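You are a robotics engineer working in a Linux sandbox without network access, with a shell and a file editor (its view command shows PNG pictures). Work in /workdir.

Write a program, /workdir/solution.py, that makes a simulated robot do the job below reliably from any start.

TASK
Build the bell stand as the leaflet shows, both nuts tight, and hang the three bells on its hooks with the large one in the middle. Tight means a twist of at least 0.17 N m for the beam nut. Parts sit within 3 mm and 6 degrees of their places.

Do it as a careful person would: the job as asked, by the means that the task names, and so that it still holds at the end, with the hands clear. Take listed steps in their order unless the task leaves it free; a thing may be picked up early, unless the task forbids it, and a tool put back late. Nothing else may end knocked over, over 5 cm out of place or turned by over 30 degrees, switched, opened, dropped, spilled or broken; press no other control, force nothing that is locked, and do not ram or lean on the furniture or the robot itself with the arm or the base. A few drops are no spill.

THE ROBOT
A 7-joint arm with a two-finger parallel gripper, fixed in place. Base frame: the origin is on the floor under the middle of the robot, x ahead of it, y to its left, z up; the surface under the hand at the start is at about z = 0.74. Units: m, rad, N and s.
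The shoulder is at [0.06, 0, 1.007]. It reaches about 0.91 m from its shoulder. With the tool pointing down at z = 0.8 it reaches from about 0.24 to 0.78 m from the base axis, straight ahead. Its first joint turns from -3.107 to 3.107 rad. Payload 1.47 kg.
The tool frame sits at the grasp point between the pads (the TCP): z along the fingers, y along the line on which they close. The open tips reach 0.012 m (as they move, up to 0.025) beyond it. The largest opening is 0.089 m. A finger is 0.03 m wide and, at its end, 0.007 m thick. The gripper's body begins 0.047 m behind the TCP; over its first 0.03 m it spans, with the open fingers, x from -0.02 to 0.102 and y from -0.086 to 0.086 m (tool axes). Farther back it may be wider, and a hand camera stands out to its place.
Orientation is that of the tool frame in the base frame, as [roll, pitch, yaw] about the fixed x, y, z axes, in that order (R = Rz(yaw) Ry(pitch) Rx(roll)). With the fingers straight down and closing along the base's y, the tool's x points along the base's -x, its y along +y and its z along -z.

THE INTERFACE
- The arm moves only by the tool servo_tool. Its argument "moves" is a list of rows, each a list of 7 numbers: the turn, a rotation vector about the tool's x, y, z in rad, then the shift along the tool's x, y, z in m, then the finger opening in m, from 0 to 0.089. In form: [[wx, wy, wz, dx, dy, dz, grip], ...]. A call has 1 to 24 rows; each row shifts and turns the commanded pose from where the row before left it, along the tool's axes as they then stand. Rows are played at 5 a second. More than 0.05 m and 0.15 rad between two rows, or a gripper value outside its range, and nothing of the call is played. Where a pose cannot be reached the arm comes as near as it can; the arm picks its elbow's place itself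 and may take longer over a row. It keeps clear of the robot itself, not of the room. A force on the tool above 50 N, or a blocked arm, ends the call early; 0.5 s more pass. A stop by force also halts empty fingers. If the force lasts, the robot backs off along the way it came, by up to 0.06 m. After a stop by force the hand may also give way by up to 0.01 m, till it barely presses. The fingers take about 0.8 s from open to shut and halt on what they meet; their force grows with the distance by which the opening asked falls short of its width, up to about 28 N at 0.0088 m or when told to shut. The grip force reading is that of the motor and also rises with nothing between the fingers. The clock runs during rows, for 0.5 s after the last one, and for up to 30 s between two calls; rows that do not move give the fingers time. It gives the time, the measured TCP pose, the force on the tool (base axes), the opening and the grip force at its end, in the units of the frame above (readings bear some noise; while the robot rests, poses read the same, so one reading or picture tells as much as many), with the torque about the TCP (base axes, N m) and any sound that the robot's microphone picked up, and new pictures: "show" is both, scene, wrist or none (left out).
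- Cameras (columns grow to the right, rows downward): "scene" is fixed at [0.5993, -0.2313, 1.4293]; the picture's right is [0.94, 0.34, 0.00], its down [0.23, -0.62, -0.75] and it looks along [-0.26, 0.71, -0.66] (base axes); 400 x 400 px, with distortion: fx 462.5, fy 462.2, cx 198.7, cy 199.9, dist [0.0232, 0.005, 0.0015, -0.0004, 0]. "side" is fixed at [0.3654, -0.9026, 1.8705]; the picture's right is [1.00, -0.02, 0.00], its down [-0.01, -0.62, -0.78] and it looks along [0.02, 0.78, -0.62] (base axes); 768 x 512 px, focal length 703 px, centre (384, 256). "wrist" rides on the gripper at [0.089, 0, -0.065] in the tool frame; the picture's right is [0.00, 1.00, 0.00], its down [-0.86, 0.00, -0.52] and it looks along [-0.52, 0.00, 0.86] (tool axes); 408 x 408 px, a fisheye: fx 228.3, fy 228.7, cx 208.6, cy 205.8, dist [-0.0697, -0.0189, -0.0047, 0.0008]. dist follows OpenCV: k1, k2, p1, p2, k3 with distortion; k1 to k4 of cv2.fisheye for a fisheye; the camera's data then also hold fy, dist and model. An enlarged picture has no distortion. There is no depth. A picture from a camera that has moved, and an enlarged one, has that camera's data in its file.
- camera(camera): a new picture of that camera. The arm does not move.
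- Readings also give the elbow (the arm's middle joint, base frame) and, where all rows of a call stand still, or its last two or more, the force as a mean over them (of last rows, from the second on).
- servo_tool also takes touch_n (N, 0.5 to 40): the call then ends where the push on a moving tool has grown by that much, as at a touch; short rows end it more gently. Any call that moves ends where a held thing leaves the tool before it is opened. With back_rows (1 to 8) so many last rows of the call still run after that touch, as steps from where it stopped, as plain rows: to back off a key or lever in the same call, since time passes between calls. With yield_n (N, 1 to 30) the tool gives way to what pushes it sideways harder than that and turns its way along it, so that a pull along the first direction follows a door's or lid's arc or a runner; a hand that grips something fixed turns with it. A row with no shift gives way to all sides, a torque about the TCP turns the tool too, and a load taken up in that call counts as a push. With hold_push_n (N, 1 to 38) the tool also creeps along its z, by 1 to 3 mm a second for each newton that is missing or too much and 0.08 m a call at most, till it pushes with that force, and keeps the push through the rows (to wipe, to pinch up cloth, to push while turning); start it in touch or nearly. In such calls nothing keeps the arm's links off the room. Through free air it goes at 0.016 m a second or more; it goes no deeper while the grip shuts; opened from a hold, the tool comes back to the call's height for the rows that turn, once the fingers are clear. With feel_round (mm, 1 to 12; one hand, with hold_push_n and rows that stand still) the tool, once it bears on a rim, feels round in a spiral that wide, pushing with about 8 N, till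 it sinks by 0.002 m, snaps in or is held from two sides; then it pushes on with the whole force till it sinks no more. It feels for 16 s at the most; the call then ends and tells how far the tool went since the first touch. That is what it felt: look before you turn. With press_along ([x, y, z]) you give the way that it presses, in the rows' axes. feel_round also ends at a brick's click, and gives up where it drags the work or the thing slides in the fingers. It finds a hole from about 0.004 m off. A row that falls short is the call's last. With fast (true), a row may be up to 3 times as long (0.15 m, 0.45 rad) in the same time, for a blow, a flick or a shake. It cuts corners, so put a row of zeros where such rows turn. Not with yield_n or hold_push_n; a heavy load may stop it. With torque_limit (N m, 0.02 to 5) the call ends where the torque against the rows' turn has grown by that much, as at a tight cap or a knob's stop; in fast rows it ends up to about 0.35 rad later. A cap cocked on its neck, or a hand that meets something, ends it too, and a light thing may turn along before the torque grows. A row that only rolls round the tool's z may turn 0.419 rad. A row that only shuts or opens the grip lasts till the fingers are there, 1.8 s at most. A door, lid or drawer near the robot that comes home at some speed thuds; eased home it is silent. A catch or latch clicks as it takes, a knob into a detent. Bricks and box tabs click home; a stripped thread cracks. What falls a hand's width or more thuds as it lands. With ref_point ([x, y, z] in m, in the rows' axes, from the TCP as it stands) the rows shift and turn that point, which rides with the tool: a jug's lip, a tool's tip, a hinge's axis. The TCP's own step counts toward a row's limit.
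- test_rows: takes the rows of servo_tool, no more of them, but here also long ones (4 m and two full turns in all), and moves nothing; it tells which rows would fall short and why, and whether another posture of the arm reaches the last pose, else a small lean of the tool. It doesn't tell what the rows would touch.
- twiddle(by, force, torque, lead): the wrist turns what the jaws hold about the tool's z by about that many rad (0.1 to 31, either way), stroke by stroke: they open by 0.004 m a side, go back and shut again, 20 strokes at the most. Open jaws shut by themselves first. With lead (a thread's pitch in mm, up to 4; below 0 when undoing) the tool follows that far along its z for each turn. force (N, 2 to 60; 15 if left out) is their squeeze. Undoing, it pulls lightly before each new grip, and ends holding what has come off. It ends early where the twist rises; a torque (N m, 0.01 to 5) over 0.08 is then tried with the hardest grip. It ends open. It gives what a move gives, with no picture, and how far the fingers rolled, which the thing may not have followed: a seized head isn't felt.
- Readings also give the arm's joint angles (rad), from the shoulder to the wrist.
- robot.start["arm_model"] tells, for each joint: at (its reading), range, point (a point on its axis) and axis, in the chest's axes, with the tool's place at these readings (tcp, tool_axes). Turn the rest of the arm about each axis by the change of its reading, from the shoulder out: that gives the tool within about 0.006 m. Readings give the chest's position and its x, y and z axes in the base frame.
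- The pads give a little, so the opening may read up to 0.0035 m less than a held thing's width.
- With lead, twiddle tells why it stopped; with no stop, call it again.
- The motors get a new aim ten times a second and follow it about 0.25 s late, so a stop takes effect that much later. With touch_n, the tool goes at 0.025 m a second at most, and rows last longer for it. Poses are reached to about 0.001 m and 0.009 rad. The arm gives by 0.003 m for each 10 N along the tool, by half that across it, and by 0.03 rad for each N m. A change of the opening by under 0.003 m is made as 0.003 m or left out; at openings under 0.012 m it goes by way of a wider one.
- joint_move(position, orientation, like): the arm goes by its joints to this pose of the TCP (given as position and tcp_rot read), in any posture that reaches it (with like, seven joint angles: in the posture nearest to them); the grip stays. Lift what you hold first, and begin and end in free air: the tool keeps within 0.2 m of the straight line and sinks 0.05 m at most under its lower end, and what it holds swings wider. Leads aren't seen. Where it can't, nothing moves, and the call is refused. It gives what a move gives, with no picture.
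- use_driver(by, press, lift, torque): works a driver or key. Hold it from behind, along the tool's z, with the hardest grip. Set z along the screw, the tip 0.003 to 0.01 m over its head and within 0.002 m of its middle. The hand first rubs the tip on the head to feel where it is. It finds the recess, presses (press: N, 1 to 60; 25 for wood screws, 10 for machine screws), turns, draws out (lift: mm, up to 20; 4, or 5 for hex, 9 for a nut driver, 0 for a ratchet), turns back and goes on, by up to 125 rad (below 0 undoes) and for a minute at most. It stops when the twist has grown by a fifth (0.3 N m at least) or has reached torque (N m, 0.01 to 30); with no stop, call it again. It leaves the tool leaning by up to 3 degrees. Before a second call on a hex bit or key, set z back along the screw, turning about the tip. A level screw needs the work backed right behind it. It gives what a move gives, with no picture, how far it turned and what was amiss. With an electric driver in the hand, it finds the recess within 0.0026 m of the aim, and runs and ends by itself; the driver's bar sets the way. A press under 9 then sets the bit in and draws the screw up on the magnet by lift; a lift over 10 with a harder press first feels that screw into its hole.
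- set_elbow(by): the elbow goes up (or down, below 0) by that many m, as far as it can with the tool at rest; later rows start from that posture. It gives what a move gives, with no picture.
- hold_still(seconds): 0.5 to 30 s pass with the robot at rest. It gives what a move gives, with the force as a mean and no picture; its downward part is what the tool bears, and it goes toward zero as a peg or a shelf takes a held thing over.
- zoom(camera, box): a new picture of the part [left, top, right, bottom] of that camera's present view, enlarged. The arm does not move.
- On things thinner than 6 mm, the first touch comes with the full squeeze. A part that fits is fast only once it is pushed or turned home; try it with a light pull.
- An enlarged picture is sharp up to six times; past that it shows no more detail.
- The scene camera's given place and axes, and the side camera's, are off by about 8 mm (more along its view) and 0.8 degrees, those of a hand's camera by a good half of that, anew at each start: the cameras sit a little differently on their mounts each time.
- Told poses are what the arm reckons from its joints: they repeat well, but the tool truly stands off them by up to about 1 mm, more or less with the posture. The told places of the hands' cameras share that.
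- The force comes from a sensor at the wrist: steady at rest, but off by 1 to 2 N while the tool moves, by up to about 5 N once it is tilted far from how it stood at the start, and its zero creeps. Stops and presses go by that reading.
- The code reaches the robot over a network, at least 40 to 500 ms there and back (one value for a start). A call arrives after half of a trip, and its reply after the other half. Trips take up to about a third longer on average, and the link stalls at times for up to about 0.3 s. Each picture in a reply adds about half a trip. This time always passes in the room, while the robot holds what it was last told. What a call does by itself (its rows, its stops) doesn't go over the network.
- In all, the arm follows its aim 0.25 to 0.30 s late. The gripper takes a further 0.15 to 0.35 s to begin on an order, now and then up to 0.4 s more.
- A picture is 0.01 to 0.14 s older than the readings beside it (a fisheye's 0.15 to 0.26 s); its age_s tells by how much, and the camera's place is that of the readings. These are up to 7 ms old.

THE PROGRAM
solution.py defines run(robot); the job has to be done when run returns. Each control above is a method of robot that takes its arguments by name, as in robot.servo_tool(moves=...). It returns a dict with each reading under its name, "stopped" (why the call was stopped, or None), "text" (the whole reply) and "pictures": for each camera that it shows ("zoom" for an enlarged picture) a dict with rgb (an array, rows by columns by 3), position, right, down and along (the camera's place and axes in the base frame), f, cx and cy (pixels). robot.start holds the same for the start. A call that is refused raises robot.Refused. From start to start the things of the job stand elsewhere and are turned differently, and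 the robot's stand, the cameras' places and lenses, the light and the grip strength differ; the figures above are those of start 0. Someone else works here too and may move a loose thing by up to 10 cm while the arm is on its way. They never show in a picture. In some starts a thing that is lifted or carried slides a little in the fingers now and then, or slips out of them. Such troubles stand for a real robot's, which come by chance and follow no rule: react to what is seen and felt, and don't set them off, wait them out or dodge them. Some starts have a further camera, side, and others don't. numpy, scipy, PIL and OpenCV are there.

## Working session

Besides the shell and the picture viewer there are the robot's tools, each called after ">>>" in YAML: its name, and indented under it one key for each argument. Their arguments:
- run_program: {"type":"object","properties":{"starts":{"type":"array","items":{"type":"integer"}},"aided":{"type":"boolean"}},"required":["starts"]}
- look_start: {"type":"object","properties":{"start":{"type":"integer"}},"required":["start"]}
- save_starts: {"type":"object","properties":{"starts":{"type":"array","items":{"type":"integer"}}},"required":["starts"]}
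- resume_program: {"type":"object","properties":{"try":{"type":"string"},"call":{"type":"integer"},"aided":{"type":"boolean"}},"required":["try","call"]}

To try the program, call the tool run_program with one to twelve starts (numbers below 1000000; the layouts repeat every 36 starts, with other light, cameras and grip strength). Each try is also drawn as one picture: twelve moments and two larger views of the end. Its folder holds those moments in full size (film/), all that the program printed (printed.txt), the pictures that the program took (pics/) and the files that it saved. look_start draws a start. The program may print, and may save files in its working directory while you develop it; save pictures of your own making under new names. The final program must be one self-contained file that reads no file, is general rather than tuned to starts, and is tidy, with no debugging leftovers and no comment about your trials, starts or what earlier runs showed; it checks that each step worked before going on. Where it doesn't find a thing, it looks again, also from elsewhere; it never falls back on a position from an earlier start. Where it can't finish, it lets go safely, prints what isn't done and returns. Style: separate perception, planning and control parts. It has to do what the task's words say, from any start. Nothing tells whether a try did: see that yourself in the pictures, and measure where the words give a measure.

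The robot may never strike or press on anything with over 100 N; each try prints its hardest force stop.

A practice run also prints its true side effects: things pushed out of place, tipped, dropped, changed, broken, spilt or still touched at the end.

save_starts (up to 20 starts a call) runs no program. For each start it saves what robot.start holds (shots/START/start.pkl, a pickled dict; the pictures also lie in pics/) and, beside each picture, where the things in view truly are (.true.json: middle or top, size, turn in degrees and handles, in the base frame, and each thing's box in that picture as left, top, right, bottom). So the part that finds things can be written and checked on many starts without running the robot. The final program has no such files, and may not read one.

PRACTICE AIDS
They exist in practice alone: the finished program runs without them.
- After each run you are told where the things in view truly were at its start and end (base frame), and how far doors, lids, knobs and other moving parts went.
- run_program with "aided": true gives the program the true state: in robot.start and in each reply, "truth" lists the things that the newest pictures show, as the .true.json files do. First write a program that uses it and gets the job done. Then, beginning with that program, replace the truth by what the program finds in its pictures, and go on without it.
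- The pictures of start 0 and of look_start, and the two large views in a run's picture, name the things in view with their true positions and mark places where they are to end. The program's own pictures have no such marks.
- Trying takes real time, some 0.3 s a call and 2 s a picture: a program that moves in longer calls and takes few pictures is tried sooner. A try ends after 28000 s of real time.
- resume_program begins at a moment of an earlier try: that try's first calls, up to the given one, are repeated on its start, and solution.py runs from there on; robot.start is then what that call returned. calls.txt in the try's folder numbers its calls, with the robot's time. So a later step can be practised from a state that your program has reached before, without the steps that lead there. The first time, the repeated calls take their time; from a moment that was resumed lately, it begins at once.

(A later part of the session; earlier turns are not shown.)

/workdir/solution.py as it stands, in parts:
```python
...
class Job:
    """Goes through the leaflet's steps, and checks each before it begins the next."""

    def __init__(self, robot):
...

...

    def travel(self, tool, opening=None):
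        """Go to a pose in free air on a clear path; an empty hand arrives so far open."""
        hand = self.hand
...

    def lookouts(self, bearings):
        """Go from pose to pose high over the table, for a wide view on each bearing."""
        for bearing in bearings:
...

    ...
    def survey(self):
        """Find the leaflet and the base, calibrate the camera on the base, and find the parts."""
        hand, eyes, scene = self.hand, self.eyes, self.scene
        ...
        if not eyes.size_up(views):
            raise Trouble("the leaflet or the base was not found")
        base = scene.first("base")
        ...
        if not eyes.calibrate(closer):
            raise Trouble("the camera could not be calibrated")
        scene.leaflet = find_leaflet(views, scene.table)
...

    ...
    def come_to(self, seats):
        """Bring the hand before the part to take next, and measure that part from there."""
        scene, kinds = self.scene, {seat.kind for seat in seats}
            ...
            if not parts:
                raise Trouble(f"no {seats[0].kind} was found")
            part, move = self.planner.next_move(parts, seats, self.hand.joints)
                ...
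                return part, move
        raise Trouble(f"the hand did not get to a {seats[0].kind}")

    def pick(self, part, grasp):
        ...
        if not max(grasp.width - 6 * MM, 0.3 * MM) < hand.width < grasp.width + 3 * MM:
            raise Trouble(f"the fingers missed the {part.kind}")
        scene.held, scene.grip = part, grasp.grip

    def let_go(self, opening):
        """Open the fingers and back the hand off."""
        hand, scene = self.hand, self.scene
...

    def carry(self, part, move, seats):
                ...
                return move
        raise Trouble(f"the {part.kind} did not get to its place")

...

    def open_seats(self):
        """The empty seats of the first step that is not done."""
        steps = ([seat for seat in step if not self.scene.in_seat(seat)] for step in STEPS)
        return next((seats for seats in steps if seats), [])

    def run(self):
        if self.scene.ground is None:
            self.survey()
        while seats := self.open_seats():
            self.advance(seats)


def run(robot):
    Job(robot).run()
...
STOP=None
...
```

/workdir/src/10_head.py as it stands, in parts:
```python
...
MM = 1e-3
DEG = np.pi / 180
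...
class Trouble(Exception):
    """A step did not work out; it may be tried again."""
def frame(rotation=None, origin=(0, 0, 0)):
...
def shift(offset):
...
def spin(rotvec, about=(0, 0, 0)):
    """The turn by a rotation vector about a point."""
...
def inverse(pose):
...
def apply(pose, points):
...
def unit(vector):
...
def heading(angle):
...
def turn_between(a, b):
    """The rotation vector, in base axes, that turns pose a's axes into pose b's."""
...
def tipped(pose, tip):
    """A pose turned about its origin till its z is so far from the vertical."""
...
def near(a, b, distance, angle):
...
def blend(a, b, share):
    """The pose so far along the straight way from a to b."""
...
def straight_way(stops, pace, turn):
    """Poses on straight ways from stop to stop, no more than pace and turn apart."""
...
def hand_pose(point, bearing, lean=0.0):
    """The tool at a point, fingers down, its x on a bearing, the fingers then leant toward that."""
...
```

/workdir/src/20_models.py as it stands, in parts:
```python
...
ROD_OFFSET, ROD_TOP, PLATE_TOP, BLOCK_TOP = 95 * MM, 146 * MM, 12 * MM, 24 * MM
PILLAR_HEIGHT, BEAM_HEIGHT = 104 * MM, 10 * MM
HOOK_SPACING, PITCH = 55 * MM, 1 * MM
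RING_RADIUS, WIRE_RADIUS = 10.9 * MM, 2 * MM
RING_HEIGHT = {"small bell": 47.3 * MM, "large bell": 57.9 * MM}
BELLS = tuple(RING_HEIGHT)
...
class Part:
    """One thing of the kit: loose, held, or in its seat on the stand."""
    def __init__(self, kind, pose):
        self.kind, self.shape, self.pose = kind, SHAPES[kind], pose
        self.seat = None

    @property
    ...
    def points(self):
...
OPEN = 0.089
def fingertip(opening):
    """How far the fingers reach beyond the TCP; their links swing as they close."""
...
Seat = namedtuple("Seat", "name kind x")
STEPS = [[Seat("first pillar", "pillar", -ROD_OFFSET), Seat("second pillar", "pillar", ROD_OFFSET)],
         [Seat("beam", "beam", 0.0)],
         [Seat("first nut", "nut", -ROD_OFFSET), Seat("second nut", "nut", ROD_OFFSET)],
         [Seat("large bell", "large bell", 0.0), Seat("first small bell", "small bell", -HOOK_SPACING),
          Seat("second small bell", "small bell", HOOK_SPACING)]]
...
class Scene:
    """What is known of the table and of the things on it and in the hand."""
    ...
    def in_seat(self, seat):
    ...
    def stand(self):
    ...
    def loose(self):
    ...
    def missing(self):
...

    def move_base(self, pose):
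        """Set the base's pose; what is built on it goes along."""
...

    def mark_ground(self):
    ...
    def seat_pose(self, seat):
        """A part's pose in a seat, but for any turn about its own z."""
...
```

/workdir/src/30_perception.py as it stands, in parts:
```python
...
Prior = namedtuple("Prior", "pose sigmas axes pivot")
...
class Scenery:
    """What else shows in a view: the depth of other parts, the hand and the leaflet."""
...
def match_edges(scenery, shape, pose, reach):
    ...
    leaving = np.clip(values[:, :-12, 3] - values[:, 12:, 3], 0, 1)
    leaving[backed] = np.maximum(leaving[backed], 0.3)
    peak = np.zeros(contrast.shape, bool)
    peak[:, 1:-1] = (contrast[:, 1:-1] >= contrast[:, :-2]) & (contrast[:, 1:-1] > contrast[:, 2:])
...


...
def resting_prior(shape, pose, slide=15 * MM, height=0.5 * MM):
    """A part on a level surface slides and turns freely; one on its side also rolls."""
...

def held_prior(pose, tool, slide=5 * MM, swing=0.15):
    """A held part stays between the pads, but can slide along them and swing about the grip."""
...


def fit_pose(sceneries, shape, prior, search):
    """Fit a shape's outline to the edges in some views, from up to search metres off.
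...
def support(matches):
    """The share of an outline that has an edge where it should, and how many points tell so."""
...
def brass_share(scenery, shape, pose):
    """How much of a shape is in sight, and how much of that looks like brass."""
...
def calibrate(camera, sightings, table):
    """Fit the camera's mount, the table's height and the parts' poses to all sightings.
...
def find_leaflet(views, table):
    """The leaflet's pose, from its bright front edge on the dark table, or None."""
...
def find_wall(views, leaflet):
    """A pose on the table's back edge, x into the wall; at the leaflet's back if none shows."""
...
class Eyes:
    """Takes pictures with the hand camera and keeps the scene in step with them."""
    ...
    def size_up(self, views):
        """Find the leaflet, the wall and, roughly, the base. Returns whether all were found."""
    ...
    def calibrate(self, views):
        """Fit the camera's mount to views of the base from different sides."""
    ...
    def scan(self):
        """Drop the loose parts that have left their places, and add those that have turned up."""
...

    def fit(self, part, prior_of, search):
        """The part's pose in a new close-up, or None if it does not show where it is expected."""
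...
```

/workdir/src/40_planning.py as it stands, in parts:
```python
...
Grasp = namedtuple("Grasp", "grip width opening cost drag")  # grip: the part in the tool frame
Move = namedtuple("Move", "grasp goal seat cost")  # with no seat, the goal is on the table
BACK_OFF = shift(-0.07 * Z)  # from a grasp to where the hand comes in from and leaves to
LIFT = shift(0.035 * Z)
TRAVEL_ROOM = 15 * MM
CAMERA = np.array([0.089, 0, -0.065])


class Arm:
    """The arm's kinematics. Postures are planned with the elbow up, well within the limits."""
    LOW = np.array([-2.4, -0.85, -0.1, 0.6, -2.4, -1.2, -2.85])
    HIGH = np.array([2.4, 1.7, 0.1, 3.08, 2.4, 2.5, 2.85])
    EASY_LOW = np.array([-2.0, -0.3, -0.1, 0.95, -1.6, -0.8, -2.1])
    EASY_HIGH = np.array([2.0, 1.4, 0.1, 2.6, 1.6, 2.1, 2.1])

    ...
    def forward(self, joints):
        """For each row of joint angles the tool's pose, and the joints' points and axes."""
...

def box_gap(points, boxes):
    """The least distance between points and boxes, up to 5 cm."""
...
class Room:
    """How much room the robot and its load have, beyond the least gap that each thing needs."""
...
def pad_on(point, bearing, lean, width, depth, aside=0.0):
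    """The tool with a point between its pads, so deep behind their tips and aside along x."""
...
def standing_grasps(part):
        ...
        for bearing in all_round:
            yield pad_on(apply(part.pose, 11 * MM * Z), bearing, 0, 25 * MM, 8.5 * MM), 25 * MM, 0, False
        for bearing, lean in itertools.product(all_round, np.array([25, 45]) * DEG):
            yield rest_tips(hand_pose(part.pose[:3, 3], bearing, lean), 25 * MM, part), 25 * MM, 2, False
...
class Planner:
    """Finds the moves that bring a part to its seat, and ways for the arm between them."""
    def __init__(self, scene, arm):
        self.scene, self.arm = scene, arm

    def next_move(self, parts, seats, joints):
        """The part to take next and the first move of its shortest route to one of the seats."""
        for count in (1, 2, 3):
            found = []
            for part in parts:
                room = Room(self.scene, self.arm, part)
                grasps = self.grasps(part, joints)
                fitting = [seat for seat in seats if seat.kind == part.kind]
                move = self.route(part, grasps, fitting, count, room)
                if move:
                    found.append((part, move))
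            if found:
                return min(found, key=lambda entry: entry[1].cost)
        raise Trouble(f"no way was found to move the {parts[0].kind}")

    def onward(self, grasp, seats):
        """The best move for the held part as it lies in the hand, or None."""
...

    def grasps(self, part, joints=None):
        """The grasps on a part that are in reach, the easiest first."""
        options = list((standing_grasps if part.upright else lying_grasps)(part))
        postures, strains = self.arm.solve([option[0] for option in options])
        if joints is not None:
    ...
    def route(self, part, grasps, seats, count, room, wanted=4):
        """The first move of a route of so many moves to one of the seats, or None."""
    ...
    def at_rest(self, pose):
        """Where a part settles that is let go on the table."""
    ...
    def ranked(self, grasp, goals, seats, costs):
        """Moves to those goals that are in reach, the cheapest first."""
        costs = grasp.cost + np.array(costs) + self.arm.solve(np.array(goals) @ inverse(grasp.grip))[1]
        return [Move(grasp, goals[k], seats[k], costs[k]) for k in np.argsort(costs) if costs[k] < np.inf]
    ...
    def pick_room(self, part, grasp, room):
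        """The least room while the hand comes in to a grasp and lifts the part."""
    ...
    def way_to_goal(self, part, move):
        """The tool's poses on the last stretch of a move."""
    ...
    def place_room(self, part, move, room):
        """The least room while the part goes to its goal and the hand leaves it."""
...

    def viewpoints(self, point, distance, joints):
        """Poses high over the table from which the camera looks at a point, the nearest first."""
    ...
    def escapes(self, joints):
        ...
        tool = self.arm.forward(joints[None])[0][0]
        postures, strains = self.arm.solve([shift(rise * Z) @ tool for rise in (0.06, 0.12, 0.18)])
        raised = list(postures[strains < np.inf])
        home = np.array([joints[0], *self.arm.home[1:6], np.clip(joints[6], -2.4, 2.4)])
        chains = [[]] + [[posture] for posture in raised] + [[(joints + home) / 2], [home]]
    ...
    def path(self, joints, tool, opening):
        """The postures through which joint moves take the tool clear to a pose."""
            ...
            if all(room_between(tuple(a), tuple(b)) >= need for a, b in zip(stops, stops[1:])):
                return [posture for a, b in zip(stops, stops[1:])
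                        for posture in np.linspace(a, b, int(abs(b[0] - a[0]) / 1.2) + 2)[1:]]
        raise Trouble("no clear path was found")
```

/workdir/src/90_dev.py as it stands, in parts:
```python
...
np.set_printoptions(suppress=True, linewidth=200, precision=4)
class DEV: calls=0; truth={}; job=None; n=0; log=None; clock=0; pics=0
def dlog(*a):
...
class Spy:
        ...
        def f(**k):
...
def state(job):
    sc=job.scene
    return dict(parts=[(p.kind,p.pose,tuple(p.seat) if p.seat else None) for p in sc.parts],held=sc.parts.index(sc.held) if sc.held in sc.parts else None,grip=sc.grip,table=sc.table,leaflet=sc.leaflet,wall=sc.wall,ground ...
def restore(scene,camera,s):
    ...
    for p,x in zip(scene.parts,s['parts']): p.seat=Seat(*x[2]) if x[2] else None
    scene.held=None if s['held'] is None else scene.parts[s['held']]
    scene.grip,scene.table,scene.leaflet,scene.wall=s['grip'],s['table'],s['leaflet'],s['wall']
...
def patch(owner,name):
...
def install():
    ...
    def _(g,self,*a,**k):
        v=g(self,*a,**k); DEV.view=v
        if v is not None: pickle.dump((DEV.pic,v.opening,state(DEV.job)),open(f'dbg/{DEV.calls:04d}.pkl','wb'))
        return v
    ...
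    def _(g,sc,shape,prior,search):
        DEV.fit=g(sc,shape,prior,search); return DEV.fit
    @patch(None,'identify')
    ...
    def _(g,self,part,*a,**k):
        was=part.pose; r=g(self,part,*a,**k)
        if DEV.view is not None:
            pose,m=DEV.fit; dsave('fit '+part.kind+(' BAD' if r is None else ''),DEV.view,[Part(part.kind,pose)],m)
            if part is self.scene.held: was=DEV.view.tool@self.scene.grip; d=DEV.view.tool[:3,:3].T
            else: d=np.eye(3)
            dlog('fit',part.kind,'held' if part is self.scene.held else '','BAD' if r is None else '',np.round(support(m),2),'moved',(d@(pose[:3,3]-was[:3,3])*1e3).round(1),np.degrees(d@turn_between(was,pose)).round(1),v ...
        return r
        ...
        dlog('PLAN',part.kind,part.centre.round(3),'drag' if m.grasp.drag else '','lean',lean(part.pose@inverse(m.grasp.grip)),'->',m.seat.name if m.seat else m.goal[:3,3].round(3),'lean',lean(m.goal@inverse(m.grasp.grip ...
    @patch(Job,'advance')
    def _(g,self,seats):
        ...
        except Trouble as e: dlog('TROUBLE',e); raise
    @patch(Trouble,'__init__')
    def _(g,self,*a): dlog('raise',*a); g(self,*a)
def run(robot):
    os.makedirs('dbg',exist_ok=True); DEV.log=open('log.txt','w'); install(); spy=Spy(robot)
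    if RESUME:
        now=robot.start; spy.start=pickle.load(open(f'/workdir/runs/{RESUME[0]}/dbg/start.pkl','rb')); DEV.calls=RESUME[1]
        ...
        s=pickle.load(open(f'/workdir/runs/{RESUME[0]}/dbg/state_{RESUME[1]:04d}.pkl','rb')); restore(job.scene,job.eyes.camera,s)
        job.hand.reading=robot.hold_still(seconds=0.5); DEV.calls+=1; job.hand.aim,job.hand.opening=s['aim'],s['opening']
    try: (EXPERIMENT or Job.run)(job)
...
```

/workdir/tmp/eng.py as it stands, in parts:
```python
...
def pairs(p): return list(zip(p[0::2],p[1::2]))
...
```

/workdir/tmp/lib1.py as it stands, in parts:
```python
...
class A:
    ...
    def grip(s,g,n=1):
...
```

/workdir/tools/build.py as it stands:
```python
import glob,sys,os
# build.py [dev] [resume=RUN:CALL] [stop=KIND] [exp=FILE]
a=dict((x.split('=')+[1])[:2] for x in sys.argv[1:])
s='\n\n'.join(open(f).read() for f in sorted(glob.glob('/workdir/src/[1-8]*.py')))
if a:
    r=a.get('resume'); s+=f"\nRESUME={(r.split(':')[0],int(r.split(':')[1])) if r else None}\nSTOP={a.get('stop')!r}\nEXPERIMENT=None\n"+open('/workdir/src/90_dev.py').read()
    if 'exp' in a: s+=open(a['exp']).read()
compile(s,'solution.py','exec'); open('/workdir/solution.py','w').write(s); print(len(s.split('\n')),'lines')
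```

View /workdir/tmp/a.png

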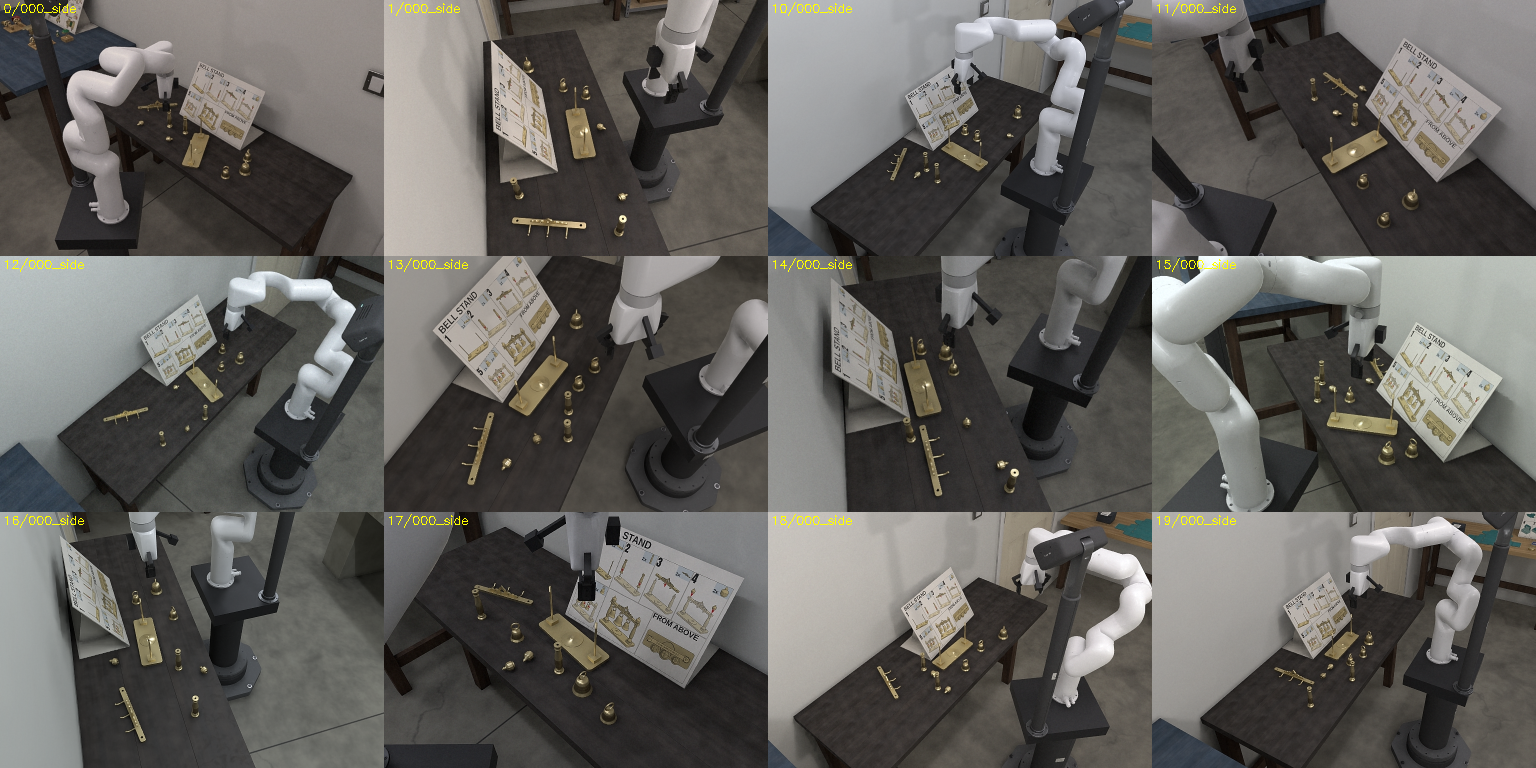

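```bash
cd /workdir && cat > src/50_control.py <<'E'
# ======================================================================================
# Control
# ======================================================================================

class Hand:
    """Moves the tool and the fingers, and keeps their latest readings."""

    def __init__(self, robot):
        self.robot, self.reading = robot, robot.start
        self.aim, self.opening = self.pose, OPEN  # what the arm and the fingers were last told
        self.settled = True

    @property
    def pose(self):
        return frame(Rotation.from_euler("xyz", self.reading["tcp_rot"]).as_matrix(),
                     self.reading["position"])

    @property
    def joints(self):
        return np.array(self.reading["joint angles"])

    @property
    def width(self):
        return self.reading["gripper_width"]

    @property
    def empty(self):
        return self.opening > 0 or self.width < 1.5 * MM

    def call(self, control, **arguments):
        """Run one of the robot's controls. Returns whether it went to its end."""
        try:
            self.reading = getattr(self.robot, control)(**arguments)
        except self.robot.Refused as refusal:
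            raise Trouble(f"{control} was refused: {refusal}") from None
        self.settled = control == "hold_still"
        if self.reading["stopped"]:
            self.aim = self.pose
        return not self.reading["stopped"]

    def settle(self):
        if not self.settled:
            self.call("hold_still", seconds=0.5)

    def line(self, stops, pace=0.02, **guard):
        """Go straight from stop to stop, by pace a row. Returns whether nothing ended that early."""
        poses = list(straight_way([self.aim, *stops], pace, min(6 * pace, 0.14)))
        steps = [inverse(a) @ b for a, b in zip(poses, poses[1:])]
        rows = [[*Rotation.from_matrix(step[:3, :3]).as_rotvec().tolist(), *step[:3, 3].tolist(),
                 self.opening] for step in steps]
        for first in range(0, len(rows), 24):
            self.aim = poses[min(first + 24, len(rows))]
            if not self.call("servo_tool", moves=rows[first:first + 24], **guard):
                return False
        return True

    def go(self, stops, pace=0.02):
        """Go straight from stop to stop through free air."""
        if not self.line(stops, pace):
            raise Trouble(f"the arm stopped: {self.reading['stopped']}")

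    def feel(self, stops, force=4.0):
        """Go slowly through some stops. Returns whether that was done with no touch."""
        return self.line(stops, 5 * MM, touch_n=force)

    def feel_round(self, reach=5 * MM):
        """Press what is held down lightly, and circle till its hole has found the rod."""
        self.call("servo_tool", moves=[[0, 0, 0, 0, 0, 0, self.opening]] * 3, hold_push_n=8.0,
                  feel_round=reach / MM, press_along=(-self.pose[2, :3]).tolist())
        self.aim = self.pose

    def trim(self, tool, points):
        """Take out what the arm misses a pose by sideways, as it shows at some points of the tool."""
        for _ in range(2):
            self.settle()
            misses = apply(tool, points) - apply(self.pose, points)
            if np.linalg.norm(misses[:, :2], axis=1).max() < 0.6 * MM:
                break
            self.go([blend(self.aim, tool @ inverse(self.pose) @ self.aim, 0.7)])

    def swing(self, tool, joints):
        """Go by the joints to a pose, in the given posture."""
        orientation = Rotation.from_matrix(tool[:3, :3]).as_euler("xyz")
        if not self.call("joint_move", position=tool[:3, 3].tolist(),
                         orientation=orientation.tolist(), like=joints.tolist()):
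            raise Trouble(f"the arm stopped: {self.reading['stopped']}")
        self.aim = tool

    def fingers(self, opening):
        if opening != self.opening:
            self.opening = float(opening)
            self.call("servo_tool", moves=[[0, 0, 0, 0, 0, 0, self.opening]] * 3)

    def screw(self, angle, torque, pitch=0.0):
        """Turn what is between the fingers, stroke by stroke, up to an angle or a torque.

        Returns whether the torque was reached.
        """
        lead = {"lead": pitch / MM} if pitch else {}
        while angle > 0.2:
            free = self.call("twiddle", by=float(min(angle, 30)), torque=torque, **lead)
            self.aim, self.opening = self.pose, self.width
            if not free and "twist" in self.reading["stopped"]:
                return True
            if not free:
                raise Trouble(f"the turning stopped: {self.reading['stopped']}")
            angle -= max(self.reading["fingers rolled"], 1.0)
        return False
E
cat > src/60_job.py <<'E'
# ======================================================================================
# The job
# ======================================================================================

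MOST_STEPS, MOST_SETBACKS = 120, 30
SNUG, TIGHT, FULL_TWIST = 0.08, 0.18, 0.35  # N m


class Job:
    """Goes through the leaflet's steps, and checks each before it begins the next."""

    def __init__(self, robot):
        self.scene, self.hand, self.arm = Scene(), Hand(robot), Arm(robot.start)
        self.eyes, self.planner = Eyes(robot, self.hand, self.scene), Planner(self.scene, self.arm)
        self.move = None  # what is being done with the part in the hand
        self.tries = 0  # how often it has been offered to its seat
        self.way_out = []  # poses that lead from a tight place back to free air
        self.last_seen = None  # where a missing part was

    # ---- getting about

    def travel(self, tool, opening=None):
        """Go to a pose in free air on a clear path; an empty hand arrives so far open."""
        hand = self.hand
        if opening is not None and opening < hand.opening:
            hand.fingers(opening)
        widest = round(max(hand.width, opening or 0), 3)
        self.follow(self.planner.path(hand.joints, tool, widest), tool)
        if opening is not None:
            hand.fingers(opening)

    def follow(self, postures, tool):
        for pose, joints in zip([*self.arm.forward(np.array(postures))[0][:-1], tool], postures):
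            self.hand.swing(pose, joints)

    def lookouts(self, bearings):
        """Go from pose to pose high over the table, for a wide view on each bearing."""
        for bearing in np.array(bearings) * DEG:
            tool = hand_pose(self.arm.shoulder + 0.47 * heading(bearing) + 0.075 * Z, bearing, 28 * DEG)
            if self.scene.leaflet is None:
                self.follow(in_steps([self.hand.joints, self.arm.solve([tool])[0][0]]), tool)
            else:
                self.travel(tool, OPEN)
            yield

    def looks_at(self, point, count, distance=0.3):
        """Go to poses from which the camera sees a point, each from another side."""
        options, chosen = self.planner.viewpoints(point, distance, self.hand.joints), []
        while options and len(chosen) < count:
            chosen.append(max(options, key=lambda tool: min(
                (np.linalg.norm(turn_between(tool, other) * (2, 2, 1)) for other in chosen), default=0)))
            self.travel(chosen[-1], OPEN)
            yield

    # ---- finding the things

    def survey(self):
        """Find the leaflet and the base, calibrate the camera on the base, and find the parts."""
        hand, eyes, scene = self.hand, self.eyes, self.scene
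        if scene.leaflet is None:
            hand.go([shift(max(scene.table + 0.35 - hand.pose[2, 3], 0) * Z) @ hand.pose], 0.04)
        views = []
        for bearings in ([85, 55, 25, -5], [-30, 10, 40, 70, 100]):
            views += [eyes.view() for _ in self.lookouts(bearings)]
            if eyes.size_up(views):
                break
        else:
            raise Trouble("the leaflet or the base was not found")
        base = scene.first("base")
        closer = [eyes.view(base.points[::10], 0.02) for _ in self.looks_at(base.centre - 0.03 * Z, 6, 0.33)]
        if not eyes.calibrate(closer):
            raise Trouble("the camera could not be calibrated")
        scene.leaflet = find_leaflet(views, scene.table)
        scene.wall = find_wall(views, scene.leaflet)
        self.search()
        scene.mark_ground()

    def search(self):
        """Look round where a part was last seen, then over the whole table, till none is missing."""
        scene = self.scene
        looks = [self.lookouts([-5, 25, 55, 85, 100, 70, 40, 10, -30]),
                 self.looks_at(scene.first("base").pose[:3, 3], 4)]
        if self.last_seen is not None:
            looks.insert(0, self.looks_at(np.array([*self.last_seen[:2], scene.table]), 3))
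        for _ in itertools.chain(*looks):
            self.eyes.scan()
            if not scene.missing():
                break
        self.last_seen = None

    def lose(self, part):
        """Strike a part off the list of those whose places are known."""
        self.last_seen = part.centre
        self.scene.parts.remove(part)

    def find_again(self, part, search):
        """Measure where a part rests now, or look round for it."""
        if not self.eyes.locate(part, search):
            self.lose(part)
            self.eyes.scan()

    # ---- taking a part

    def fetch(self, seats):
        """Take up the next part for one of the seats, or slide it nearer."""
        part, self.move = self.come_to(seats)
        self.pick(part, self.move.grasp)
        if self.move.grasp.drag:
            self.slide(part)

    def come_to(self, seats):
        """Bring the hand before the part to take next, and measure that part from there."""
        scene, kinds = self.scene, {seat.kind for seat in seats}
        for _ in range(5):
            if scene.missing():
                self.search()
            parts = [part for part in scene.loose() if part.kind in kinds]
            if not parts:
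                raise Trouble(f"no {seats[0].kind} was found")
            part, move = self.planner.next_move(parts, seats, self.hand.joints)
            before, known = part.pose, len(scene.parts)
            self.planner.attempt = before @ inverse(move.grasp.grip)
            self.travel(self.planner.attempt @ BACK_OFF, move.grasp.opening)
            self.eyes.scan()
            if part in scene.parts:
                self.find_again(part, 6 * MM)
            if (part in scene.parts and len(scene.parts) >= known
                    and near(before, part.pose, 12 * MM, 15 * DEG)
                    and self.planner.pick_room(part, move.grasp, Room(scene, self.arm, part)) > -1 * MM):
                return part, move
        raise Trouble(f"the hand did not get to a {seats[0].kind}")

    def reach_in(self, tool):
        """Bring the open fingers gently round something."""
        self.way_out = [tool @ BACK_OFF]
        self.hand.go([tool @ blend(np.eye(4), BACK_OFF, 0.65)])
        if not self.hand.feel([tool]):
            raise Trouble("the fingers met something on their way in")

    def pick(self, part, grasp):
        hand, scene = self.hand, self.scene
        self.reach_in(part.pose @ inverse(grasp.grip))
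        hand.fingers(0.0)
        if hand.empty or not -6 * MM < hand.width - grasp.width < 3 * MM:
            raise Trouble(f"the fingers missed the {part.kind}")
        scene.held, scene.grip, self.tries = part, grasp.grip, 0
        self.way_out = [LIFT @ hand.aim]

    def let_go(self, opening):
        """Open the fingers and back the hand off."""
        hand, scene = self.hand, self.scene
        if scene.held:
            scene.held.pose, scene.held = hand.pose @ scene.grip, None
        hand.fingers(opening)
        self.way_out = [hand.aim @ BACK_OFF]
        self.back_out()

    def back_out(self):
        """Leave a tight place; only a firm hold on the hand stops that."""
        stops, self.way_out = self.way_out, []
        if stops and not self.hand.feel(stops, 12.0):
            self.way_out = stops[-1:]
            raise Trouble("the hand was held back")

    def slide(self, part):
        tool = self.move.goal @ inverse(self.scene.grip)
        self.hand.go([shift(1 * MM * Z) @ pose for pose in (self.hand.aim, tool)] + [tool], 0.01)
        self.let_go(self.move.grasp.opening)
        self.find_again(part, 15 * MM)

    # ---- placing a part

    def deliver(self, seats):
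        """Bring the part in the hand to its seat, or to the table for a better grasp."""
        part = self.scene.held
        self.back_out()
        self.carry(part, [seat for seat in seats if seat.kind == part.kind])
        if self.move.seat is None:
            return self.put_down(part)
        self.tries += 1
        (self.hang if part.kind in BELLS else self.lower_on_rods)(part)
        self.let_go(self.move.grasp.opening)
        part.seat, part.pose = self.move.seat, self.move.goal
        self.confirm(part)

    def check_grip(self):
        part = self.scene.held
        if self.hand.empty or not self.eyes.check_grip():
            raise Trouble(f"the {part.kind} is not in the hand as it was")
        self.move = self.move._replace(grasp=self.move.grasp._replace(grip=self.scene.grip))

    def carry(self, part, seats):
        """Bring the part before its goal, and measure both from there."""
        scene, eyes, planner = self.scene, self.eyes, self.planner
        base = scene.first("base")
        self.check_grip()
        stale = self.move.goal is None
        for _ in range(4):
            if stale or planner.place_room(part, self.move, Room(scene, self.arm)) < -1 * MM:
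                self.move, stale = planner.onward(self.move.grasp, seats, self.tries < 3), False
            before, stops = base.pose, planner.way_to_goal(part, self.move)
            planner.attempt = stops[-1]
            self.travel(stops[0])
            eyes.scan()
            if self.move.seat:
                if not eyes.check_stand():
                    raise Trouble("the stand is not where it was")
                self.move = self.move._replace(goal=base.pose @ inverse(before) @ self.move.goal)
            self.check_grip()
            if (planner.place_room(part, self.move, Room(scene, self.arm)) > -1 * MM
                    and near(stops[0], planner.way_to_goal(part, self.move)[0], 10 * MM, 8 * DEG)):
                return
        raise Trouble(f"the {part.kind} did not get to its place")

    def put_down(self, part):
        tool = self.move.goal @ inverse(self.scene.grip)
        self.way_out = [LIFT @ tool]
        self.hand.go([shift(0.015 * Z) @ tool])
        self.hand.feel([shift(-0.7 * MM * Z) @ tool], 3.0)
        self.let_go(self.move.grasp.opening)
        part.pose = self.planner.at_rest(part.pose)
        self.find_again(part, 10 * MM)

    def short_of_goal(self):
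        """How far the held part is above its goal."""
        self.hand.settle()
        if self.hand.empty:
            raise Trouble(f"the {self.scene.held.kind} has left the hand")
        return (self.hand.pose @ self.scene.grip)[2, 3] - self.move.goal[2, 3]

    def lower_on_rods(self, part):
        """Lower a pillar or the beam over the rods till it bears, or start a nut on its thread."""
        hand, hover = self.hand, self.planner.way_to_goal(part, self.move)[0]
        holes = [(x, 0, 0) for x in (-ROD_OFFSET, ROD_OFFSET)] if part.kind == "beam" else [(0, 0, 0)]
        entry = shift(-8 * MM * Z) @ hover
        hand.go([hover, entry], 5 * MM)
        hand.trim(entry, apply(self.scene.grip, holes))
        self.way_out = [hover]
        for _ in range(4):
            hand.feel([shift(-(self.short_of_goal() + 4 * MM) * Z) @ hand.aim], 5.0)
            if self.start_thread() if part.kind == "nut" else self.short_of_goal() < 2.5 * MM:
                return
            hand.feel_round()
        raise Trouble(f"the {part.kind} did not go onto its rod")

    def start_thread(self):
        """Turn the nut onto the rod's tip. Returns whether it then stands a light pull."""
        hand = self.hand
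        if self.short_of_goal() > THREAD + 1.4 * MM:
            return False
        turn = np.clip(2.6 - hand.joints[6], 0, 1.5)
        start = hand.aim
        hand.go([start @ spin(turn * Z) @ shift(turn / (2 * np.pi) * PITCH * Z)])
        caught = not hand.line([shift(3 * MM * Z) @ hand.aim], 0.5 * MM, touch_n=3.0)
        if not caught:
            hand.go([shift(3 * MM * Z) @ start])
            hand.feel([shift(-2 * MM * Z) @ start])
        return caught

    def hang(self, part):
        """Pass a bell's ring over its hook and lower it into the hook's dip."""
        hand, stops = self.hand, self.planner.way_to_goal(part, self.move)
        hand.go([stops[0], blend(stops[0], stops[1], 0.5)])
        for k in range(1, len(stops)):
            self.way_out = stops[:k][::-1]
            if not hand.feel([stops[k]], 3.0) and not near(hand.pose, stops[-1], 3.5 * MM, 5 * DEG):
                raise Trouble(f"the {part.kind} met something on its way to the hook")
        self.short_of_goal()

    def tighten(self, nut):
        """Run a started nut down to the beam and twist it as hard as the fingers can."""
        hand, scene = self.hand, self.scene
        tool = self.planner.nut_grasp(nut, hand.joints)
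        self.travel(tool @ BACK_OFF, NUT_OPENING)
        self.confirm(nut)
        tool = shift(nut.pose[:3, 3] - (tool @ NUT_GRIP)[:3, 3]) @ tool
        self.travel(tool @ BACK_OFF, NUT_OPENING)
        self.reach_in(tool)
        gap = nut.pose[2, 3] - scene.seat_pose(nut.seat)[2, 3]
        firm = False
        if hand.screw(2 * np.pi * (gap + 1.2 * MM) / PITCH, SNUG, PITCH):
            for _ in range(3):
                if firm := hand.screw(7.0, FULL_TWIST) or hand.screw(0.8, TIGHT):
                    break
        nut.pose = shift((hand.pose[2, 3] - tool[2, 3]) * Z) @ nut.pose
        self.let_go(NUT_OPENING)
        self.confirm(nut)
        nut.tight = firm and nut.pose[2, 3] - scene.seat_pose(nut.seat)[2, 3] < 1.5 * MM
        if not nut.tight:
            raise Trouble(f"the {nut.seat.name} is not tight yet")

    # ---- checking

    def confirm(self, part):
        """Make sure that a part is in its seat, by looks from other sides if need be."""
        for _ in itertools.chain([None], self.looks_at(part.centre, 4, 0.22)):
            if self.eyes.check_seat(part):
                return
        self.lose(part)
        raise Trouble(f"the {part.seat.name} is not in its place")

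    def inspect(self):
        """Look the finished stand over."""
        beam = self.scene.first("beam")
        for _ in self.looks_at(apply(beam.pose, [0, -0.03, -0.03]), 1):
            self.eyes.check_stand()
        for seat in itertools.chain(*STEPS):
            self.confirm(self.scene.in_seat(seat))

    # ---- the whole

    def step(self):
        """Do the next thing that is due. Returns whether the job is done."""
        scene = self.scene
        seats = scene.open_seats()
        if scene.ground is None:
            self.survey()
        elif scene.held:
            self.deliver(seats)
        elif scene.slack_nuts():
            self.tighten(scene.slack_nuts()[0])
        elif seats:
            self.fetch(seats)
        else:
            self.inspect()
            return True
        return False

    def recover(self):
        """After a setback, get the hand back to free air with what it still holds."""
        hand, scene = self.hand, self.scene
        self.planner.shun_attempt()
        hand.settle()
        if scene.held and hand.empty:
            scene.held.pose = hand.pose @ scene.grip
            self.lose(scene.held)
            scene.held = None
            self.way_out = self.way_out or [hand.pose @ BACK_OFF]
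        if scene.held:
            self.move = self.move._replace(goal=None)
        elif hand.opening == 0:
            hand.fingers(max(self.move.grasp.opening, hand.width + 8 * MM))
        self.back_out()

    def withdraw(self):
        """Leave the table, with the hand open and high."""
        self.back_out()
        for _ in self.lookouts([np.clip(self.hand.joints[0] / DEG, -30, 90)]):
            pass

    def run(self):
        setbacks, shaken = 0, False
        for _ in range(MOST_STEPS):
            try:
                if shaken:
                    self.recover()
                shaken = False
                if self.step():
                    break
            except Trouble as trouble:
                print(f"Setback: {trouble}.")
                setbacks, shaken = setbacks + 1, True
                if setbacks > MOST_SETBACKS:
                    break
        self.withdraw()
        left = self.scene.undone()
        print("Not done: " + ", ".join(left) + "." if left else "The stand is built and the bells hang.")


def run(robot):
    Job(robot).run()
E
python3 - <<'E'
def sub(p,*pairs):
    p='/workdir/src/'+p; s=open(p).read()
    for a,b in zip(pairs[::2],pairs[1::2]):
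        assert s.count(a)==1,(p,a,s.count(a)); s=s.replace(a,b)
    open(p,'w').write(s)
open('/workdir/tools/sub.py','w').write('''def sub(p,*pairs):
    p='/workdir/src/'+p; s=open(p).read()
    for a,b in zip(pairs[::2],pairs[1::2]):
        assert s.count(a)==1,(p,a,s.count(a)); s=s.replace(a,b)
    open(p,'w').write(s)
def between(p,a,b,new):
    p='/workdir/src/'+p; s=open(p).read(); assert s.count(a)==1,(a,s.count(a)); i=s.index(a); j=s.index(b,i+1) if b else len(s)
    open(p,'w').write(s[:i]+new+s[j:])
''')
exec(open('/workdir/tools/sub.py').read())
sub('20_models.py',"HOOK_SPACING, PITCH = 55 * MM, 1 * MM\n","HOOK_SPACING = 55 * MM\nTHREAD, PITCH = 6.3 * MM, 1 * MM  # how far a nut runs down its rod, and how far in a turn\n",
"        self.seat = None\n","        self.seat, self.tight = None, False\n",
'''    def move_base(self''','''    def open_seats(self):
        """The empty seats of the first step that is not done."""
        steps = ([seat for seat in step if not self.in_seat(seat)] for step in STEPS)
        return next((seats for seats in steps if seats), [])

    def slack_nuts(self):
        return [part for part in self.stand() if part.kind == "nut" and not part.tight]

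    def undone(self):
        return ([f"tightening the {nut.seat.name}" for nut in self.slack_nuts()]
                + [f"the {seat.name}" for seat in itertools.chain(*STEPS) if not self.in_seat(seat)])

    def move_base(self''')
sub('40_planning.py',"HIGH = np.array([2.4,","HIGH = np.array([1.9,","EASY_HIGH = np.array([2.0,","EASY_HIGH = np.array([1.7,",
"CAMERA = np.array([0.089, 0, -0.065])\n",'''CAMERA = np.array([0.089, 0, -0.065])
NUT_OPENING = 39 * MM
NUT_GRIP = shift((fingertip(25 * MM) + 2.5 * MM) * Z) @ spin(np.pi * Y)  # upright, on the tool's axis
''',
'''            yield pad_on(apply(part.pose, 11 * MM * Z), bearing, 0, 25 * MM, 8.5 * MM), 25 * MM, 0, False
''','''            yield hand_pose(part.pose[:3, 3], bearing) @ shift(-NUT_GRIP[:3, 3]), 25 * MM, 0, False
''',
'''        self.scene, self.arm = scene, arm

''','''        self.scene, self.arm = scene, arm
        self.attempt, self.shunned = None, []  # tool poses: the one being tried, and those that failed

    def shun_attempt(self):
        if self.attempt is not None:
            self.shunned.append(self.attempt)
        self.attempt = None

    def solve(self, tools):
        """Postures and costs for tool poses; those that have failed before cost more."""
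        postures, strains = self.arm.solve(tools)
        for shunned in self.shunned:
            strains += 1.5 * np.array([near(shunned, tool, 0.02, 25 * DEG) for tool in tools])
        return postures, strains

''',
"postures, strains = self.arm.solve([option[0] for option in options])","postures, strains = self.solve([option[0] for option in options])",
"self.arm.solve(np.array(goals) @ inverse(grasp.grip))[1]","self.solve(np.array(goals) @ inverse(grasp.grip))[1]",
'''    def viewpoints(self''','''    def nut_grasp(self, nut, joints):
        """The tool's pose round a nut that is on its rod."""
        room = Room(self.scene, self.arm, nut)
        for grasp in self.grasps(nut, joints):
            if grasp.grip[2, 2] < -np.cos(2 * DEG) and self.pick_room(nut, grasp, room) > -2 * MM:
                return nut.pose @ inverse(grasp.grip)
        raise Trouble(f"the {nut.seat.name} is out of reach")

    def viewpoints(self''',
'''        postures, strains = self.arm.solve([shift(rise * Z) @ tool for rise in (0.06, 0.12, 0.18)])
        raised = list(postures[strains < np.inf])
''','''        inward, raised = unit((self.arm.shoulder - tool[:3, 3]) * (1, 1, 0)), []
        for rise in (0.06, 0.12, 0.18):
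            postures, strains = self.arm.solve([shift(rise * (Z + slope * inward)) @ tool
                                                for slope in (0, 0.4, 0.8, -0.4)])
            raised += list(postures[strains < np.inf][:1])
''',
'''                return [posture for a, b in zip(stops, stops[1:])
                        for posture in np.linspace(a, b, int(abs(b[0] - a[0]) / 1.2) + 2)[1:]]
''','''                return in_steps(stops)
''',
'''def box_gap(''','''def in_steps(postures):
    """The postures after the first, with more between them where a joint has far to go."""
    longest = np.array([1.2, 1, 1, 1, 1.6, 1.6, 2.4])
    return [posture for a, b in zip(postures, postures[1:])
            for posture in np.linspace(a, b, int((np.abs(b - a) / longest).max()) + 2)[1:]]


def box_gap(''')
between('40_planning.py','    def onward(','    def grasps(','''    def onward(self, grasp, seats, direct):
        """The best move for the held part as it lies in the hand; if not direct, to the table."""
        part, room = self.scene.held, Room(self.scene, self.arm)
        for count, ahead in [(1, seats)] * direct + [(2, seats), (3, seats), (2, []), (3, [])]:
            move = self.route(part, [grasp], ahead, count, room)
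            if move:
                return move
        raise Trouble(f"no place was found for the {part.kind}")

''')
between('30_perception.py','    def fit(self',None,'''    def fit(self, part, priors_in, search):
        """The part's pose in a new close-up, or None if it does not show where it is expected.

        priors_in gives the likely poses for a view. Small changes are tried first, and a larger
        one has to fit clearly better.
        """
        view = self.view(part.points[::10], search + 4 * MM)
        if view is None:
            return None
        scenery = Scenery(view, self.scene, part)
        best, needed = None, 0.65
        priors = priors_in(view)
        for prior, reach in [(priors[0], 1.5 * MM), (priors[0], 5 * MM)] + [(p, search) for p in priors]:
            pose, matches = fit_pose([scenery], part.shape, prior, reach)
            agreement, count = support(matches)
            if agreement > needed and count > 20 and brass_share(scenery, part.shape, pose)[1] > 0.8:
                best, needed = pose, agreement + 0.05
            if needed > 0.93:
                break
        return best

    def locate(self, part, search=6 * MM):
        """Measure where a part rests on the table. Returns whether it was found."""
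        level = Part(part.kind, tipped(part.pose, 0) if part.upright else part.pose)
        rest = shift((self.scene.table - level.bottom) * Z) @ level.pose
        pose = self.fit(part, lambda view: [resting_prior(part.shape, rest)], search)
        if pose is not None and part.kind == "base":
            self.scene.move_base(pose)
        elif pose is not None:
            part.pose = pose
        return pose is not None

    def check_stand(self):
        """Measure where the stand is. Returns whether it was found."""
        beam = self.scene.first("beam")
        return self.locate(self.scene.first("base")) or bool(beam and beam.seat and self.check_seat(beam))

    def check_seat(self, part):
        """Measure a part on the stand. Returns whether it sits as it should; a nut may be high."""
        seat = self.scene.seat_pose(part.seat)
        pose = self.fit(part, lambda view: seated_priors(part, seat), 4 * MM)
        if pose is None:
            return False
        miss = apply(pose, part.shape.centre) - apply(seat, part.shape.centre)
        if part.kind == "nut":
            miss[2] -= np.clip(miss[2], 0, THREAD)
        if np.linalg.norm(miss) > 4 * MM:
            return False
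        part.pose = pose
        return True

    def check_grip(self):
        """Measure how the held part lies in the hand. Returns whether it was found there."""
        scene, part = self.scene, self.scene.held
        self.hand.settle()
        part.pose = self.hand.pose @ scene.grip
        pose = self.fit(part, lambda view: held_priors(part.pose, view.tool), 10 * MM)
        if pose is not None:
            part.pose, scene.grip = pose, scene.grip @ inverse(part.pose) @ pose
        return pose is not None
''')
between('30_perception.py','def held_prior(','def fit_pose','''def held_priors(pose, tool):
    """A held part stays between the pads, but can slide along them and swing about the grip."""
    pads, sigmas = apply(tool, 0.01 * Z), np.array([5 * MM, 0.4 * MM, 5 * MM, 0.02, 0.15, 0.03])
    return [Prior(shift(-sag * Z) @ spin(swing * tool[:3, 1], pads) @ pose, sigmas, tool[:3, :3], pads)
            for sag, swing in [(0, 0), (0.01, 0), (0, 0.3), (0, -0.3), (0, 0.6), (0, -0.6)]]


def seated_priors(part, seat):
    """A part on a rod has little play, but a nut may be at any height; a bell swings on its hook."""
    if part.kind in BELLS:
        sigmas = np.array([0.5 * MM, 3 * MM, 0.7 * MM, 0.08, 0.08, 0.2])
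        return [Prior(part.pose, sigmas, seat[:3, :3], apply(seat, (RING_HEIGHT[part.kind] + 9 * MM) * Z))]
    rise, turn = 3 * MM if part.kind == "nut" else 1 * MM, 1e-4 if part.shape.turned else 0.01
    sigmas = np.array([1 * MM, 1 * MM, rise, 0.005, 0.005, turn])
    poses = [part.pose] + [shift(k * THREAD * Z) @ seat for k in (0, 1) if part.kind == "nut"]
    return [Prior(pose, sigmas, np.eye(3), apply(pose, part.shape.centre)) for pose in poses]


''')
sub('30_perception.py',"    leaving[backed] = np.maximum(leaving[backed], 0.3)\n","    leaving[backed] = 0.5\n")
sub('60_job.py',"        part.seat, part.pose = self.move.seat, self.move.goal\n","        part.seat = self.move.seat\n        part.pose = shift(THREAD * (part.kind == \"nut\") * Z) @ self.move.goal\n")
# dev wrapper
sub('90_dev.py',"pickle.dump((DEV.pic,v.opening,state(DEV.job))","pickle.dump((DEV.pic,v.opening,state(DEV.job),getattr(DEV,'last',None))",
"p.pose,tuple(p.seat) if p.seat else None) for p in sc.parts],","p.pose,tuple(p.seat) if p.seat else None) for p in sc.parts],tight=[p.tight for p in sc.parts],move=job.move and (tuple(job.move.grasp),job.move.goal,job.move.seat and tuple(job.move.seat)),way_out=job.way_out,last_seen=job.last_seen,",
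"    scene.held=None if","    for p,t in zip(scene.parts,s.get('tight',[])): p.tight=t\n    scene.held=None if",
"        DEV.fit=g(sc,shape,prior,search); return DEV.fit","        DEV.fit=g(sc,shape,prior,search); DEV.fits.append(DEV.fit); return DEV.fit",
"was=part.pose; r=g(self,part,*a,**k)","was=part.pose; DEV.fits=[]; r=g(self,part,*a,**k)",
"pose,m=DEV.fit; dsave","pose,m=next((f for f in DEV.fits if f[0] is r),DEV.fits[0]); dsave",
"np.round(support(m),2),'moved'","np.round(support(m),2),[round(float(support(f[1])[0]),2) for f in DEV.fits] if len(DEV.fits)>1 else '','moved'",
"class DEV: calls=0;","class DEV: fits=[]; calls=0;",
"job.hand.aim,job.hand.opening=s['aim'],s['opening']","job.hand.aim,job.hand.opening=s['aim'],s['opening']; job.way_out=s.get('way_out',[]); job.last_seen=s.get('last_seen')\n        if m:=s.get('move'): job.move=Move(Grasp(*m[0]),m[1],m[2] and Seat(*m[2]),0)")
between('90_dev.py',"    @patch(Job,'advance')","    @patch(Trouble",'''    @patch(Job,'step')
    def _(g,self):
        seats=self.scene.open_seats(); pickle.dump(state(self),open(f'dbg/state_{DEV.calls:04d}.pkl','wb')); dlog('STEP','held' if self.scene.held else '',[s.name for s in seats])
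        if STOP and seats and seats[0].kind==STOP: raise SystemExit
        return g(self)
    @patch(Planner,'onward')
    def _(g,self,*a):
        t=time.process_time(); m=g(self,*a); dlog('ONWARD',m.seat.name if m.seat else m.goal[:3,3].round(3),f'cost {m.cost:.1f} {time.process_time()-t:.1f}s'); return m
    @patch(Job,'short_of_goal')
    def _(g,self):
        r=g(self); dlog('short',round(r*1e3,1)); return r
''')
sub('90_dev.py',"def run(robot):\n","def run(robot):\n    global MOST_SETBACKS; MOST_SETBACKS=8\n")
E
python3 tools/build.py dev
```

```text
2150 lines
```

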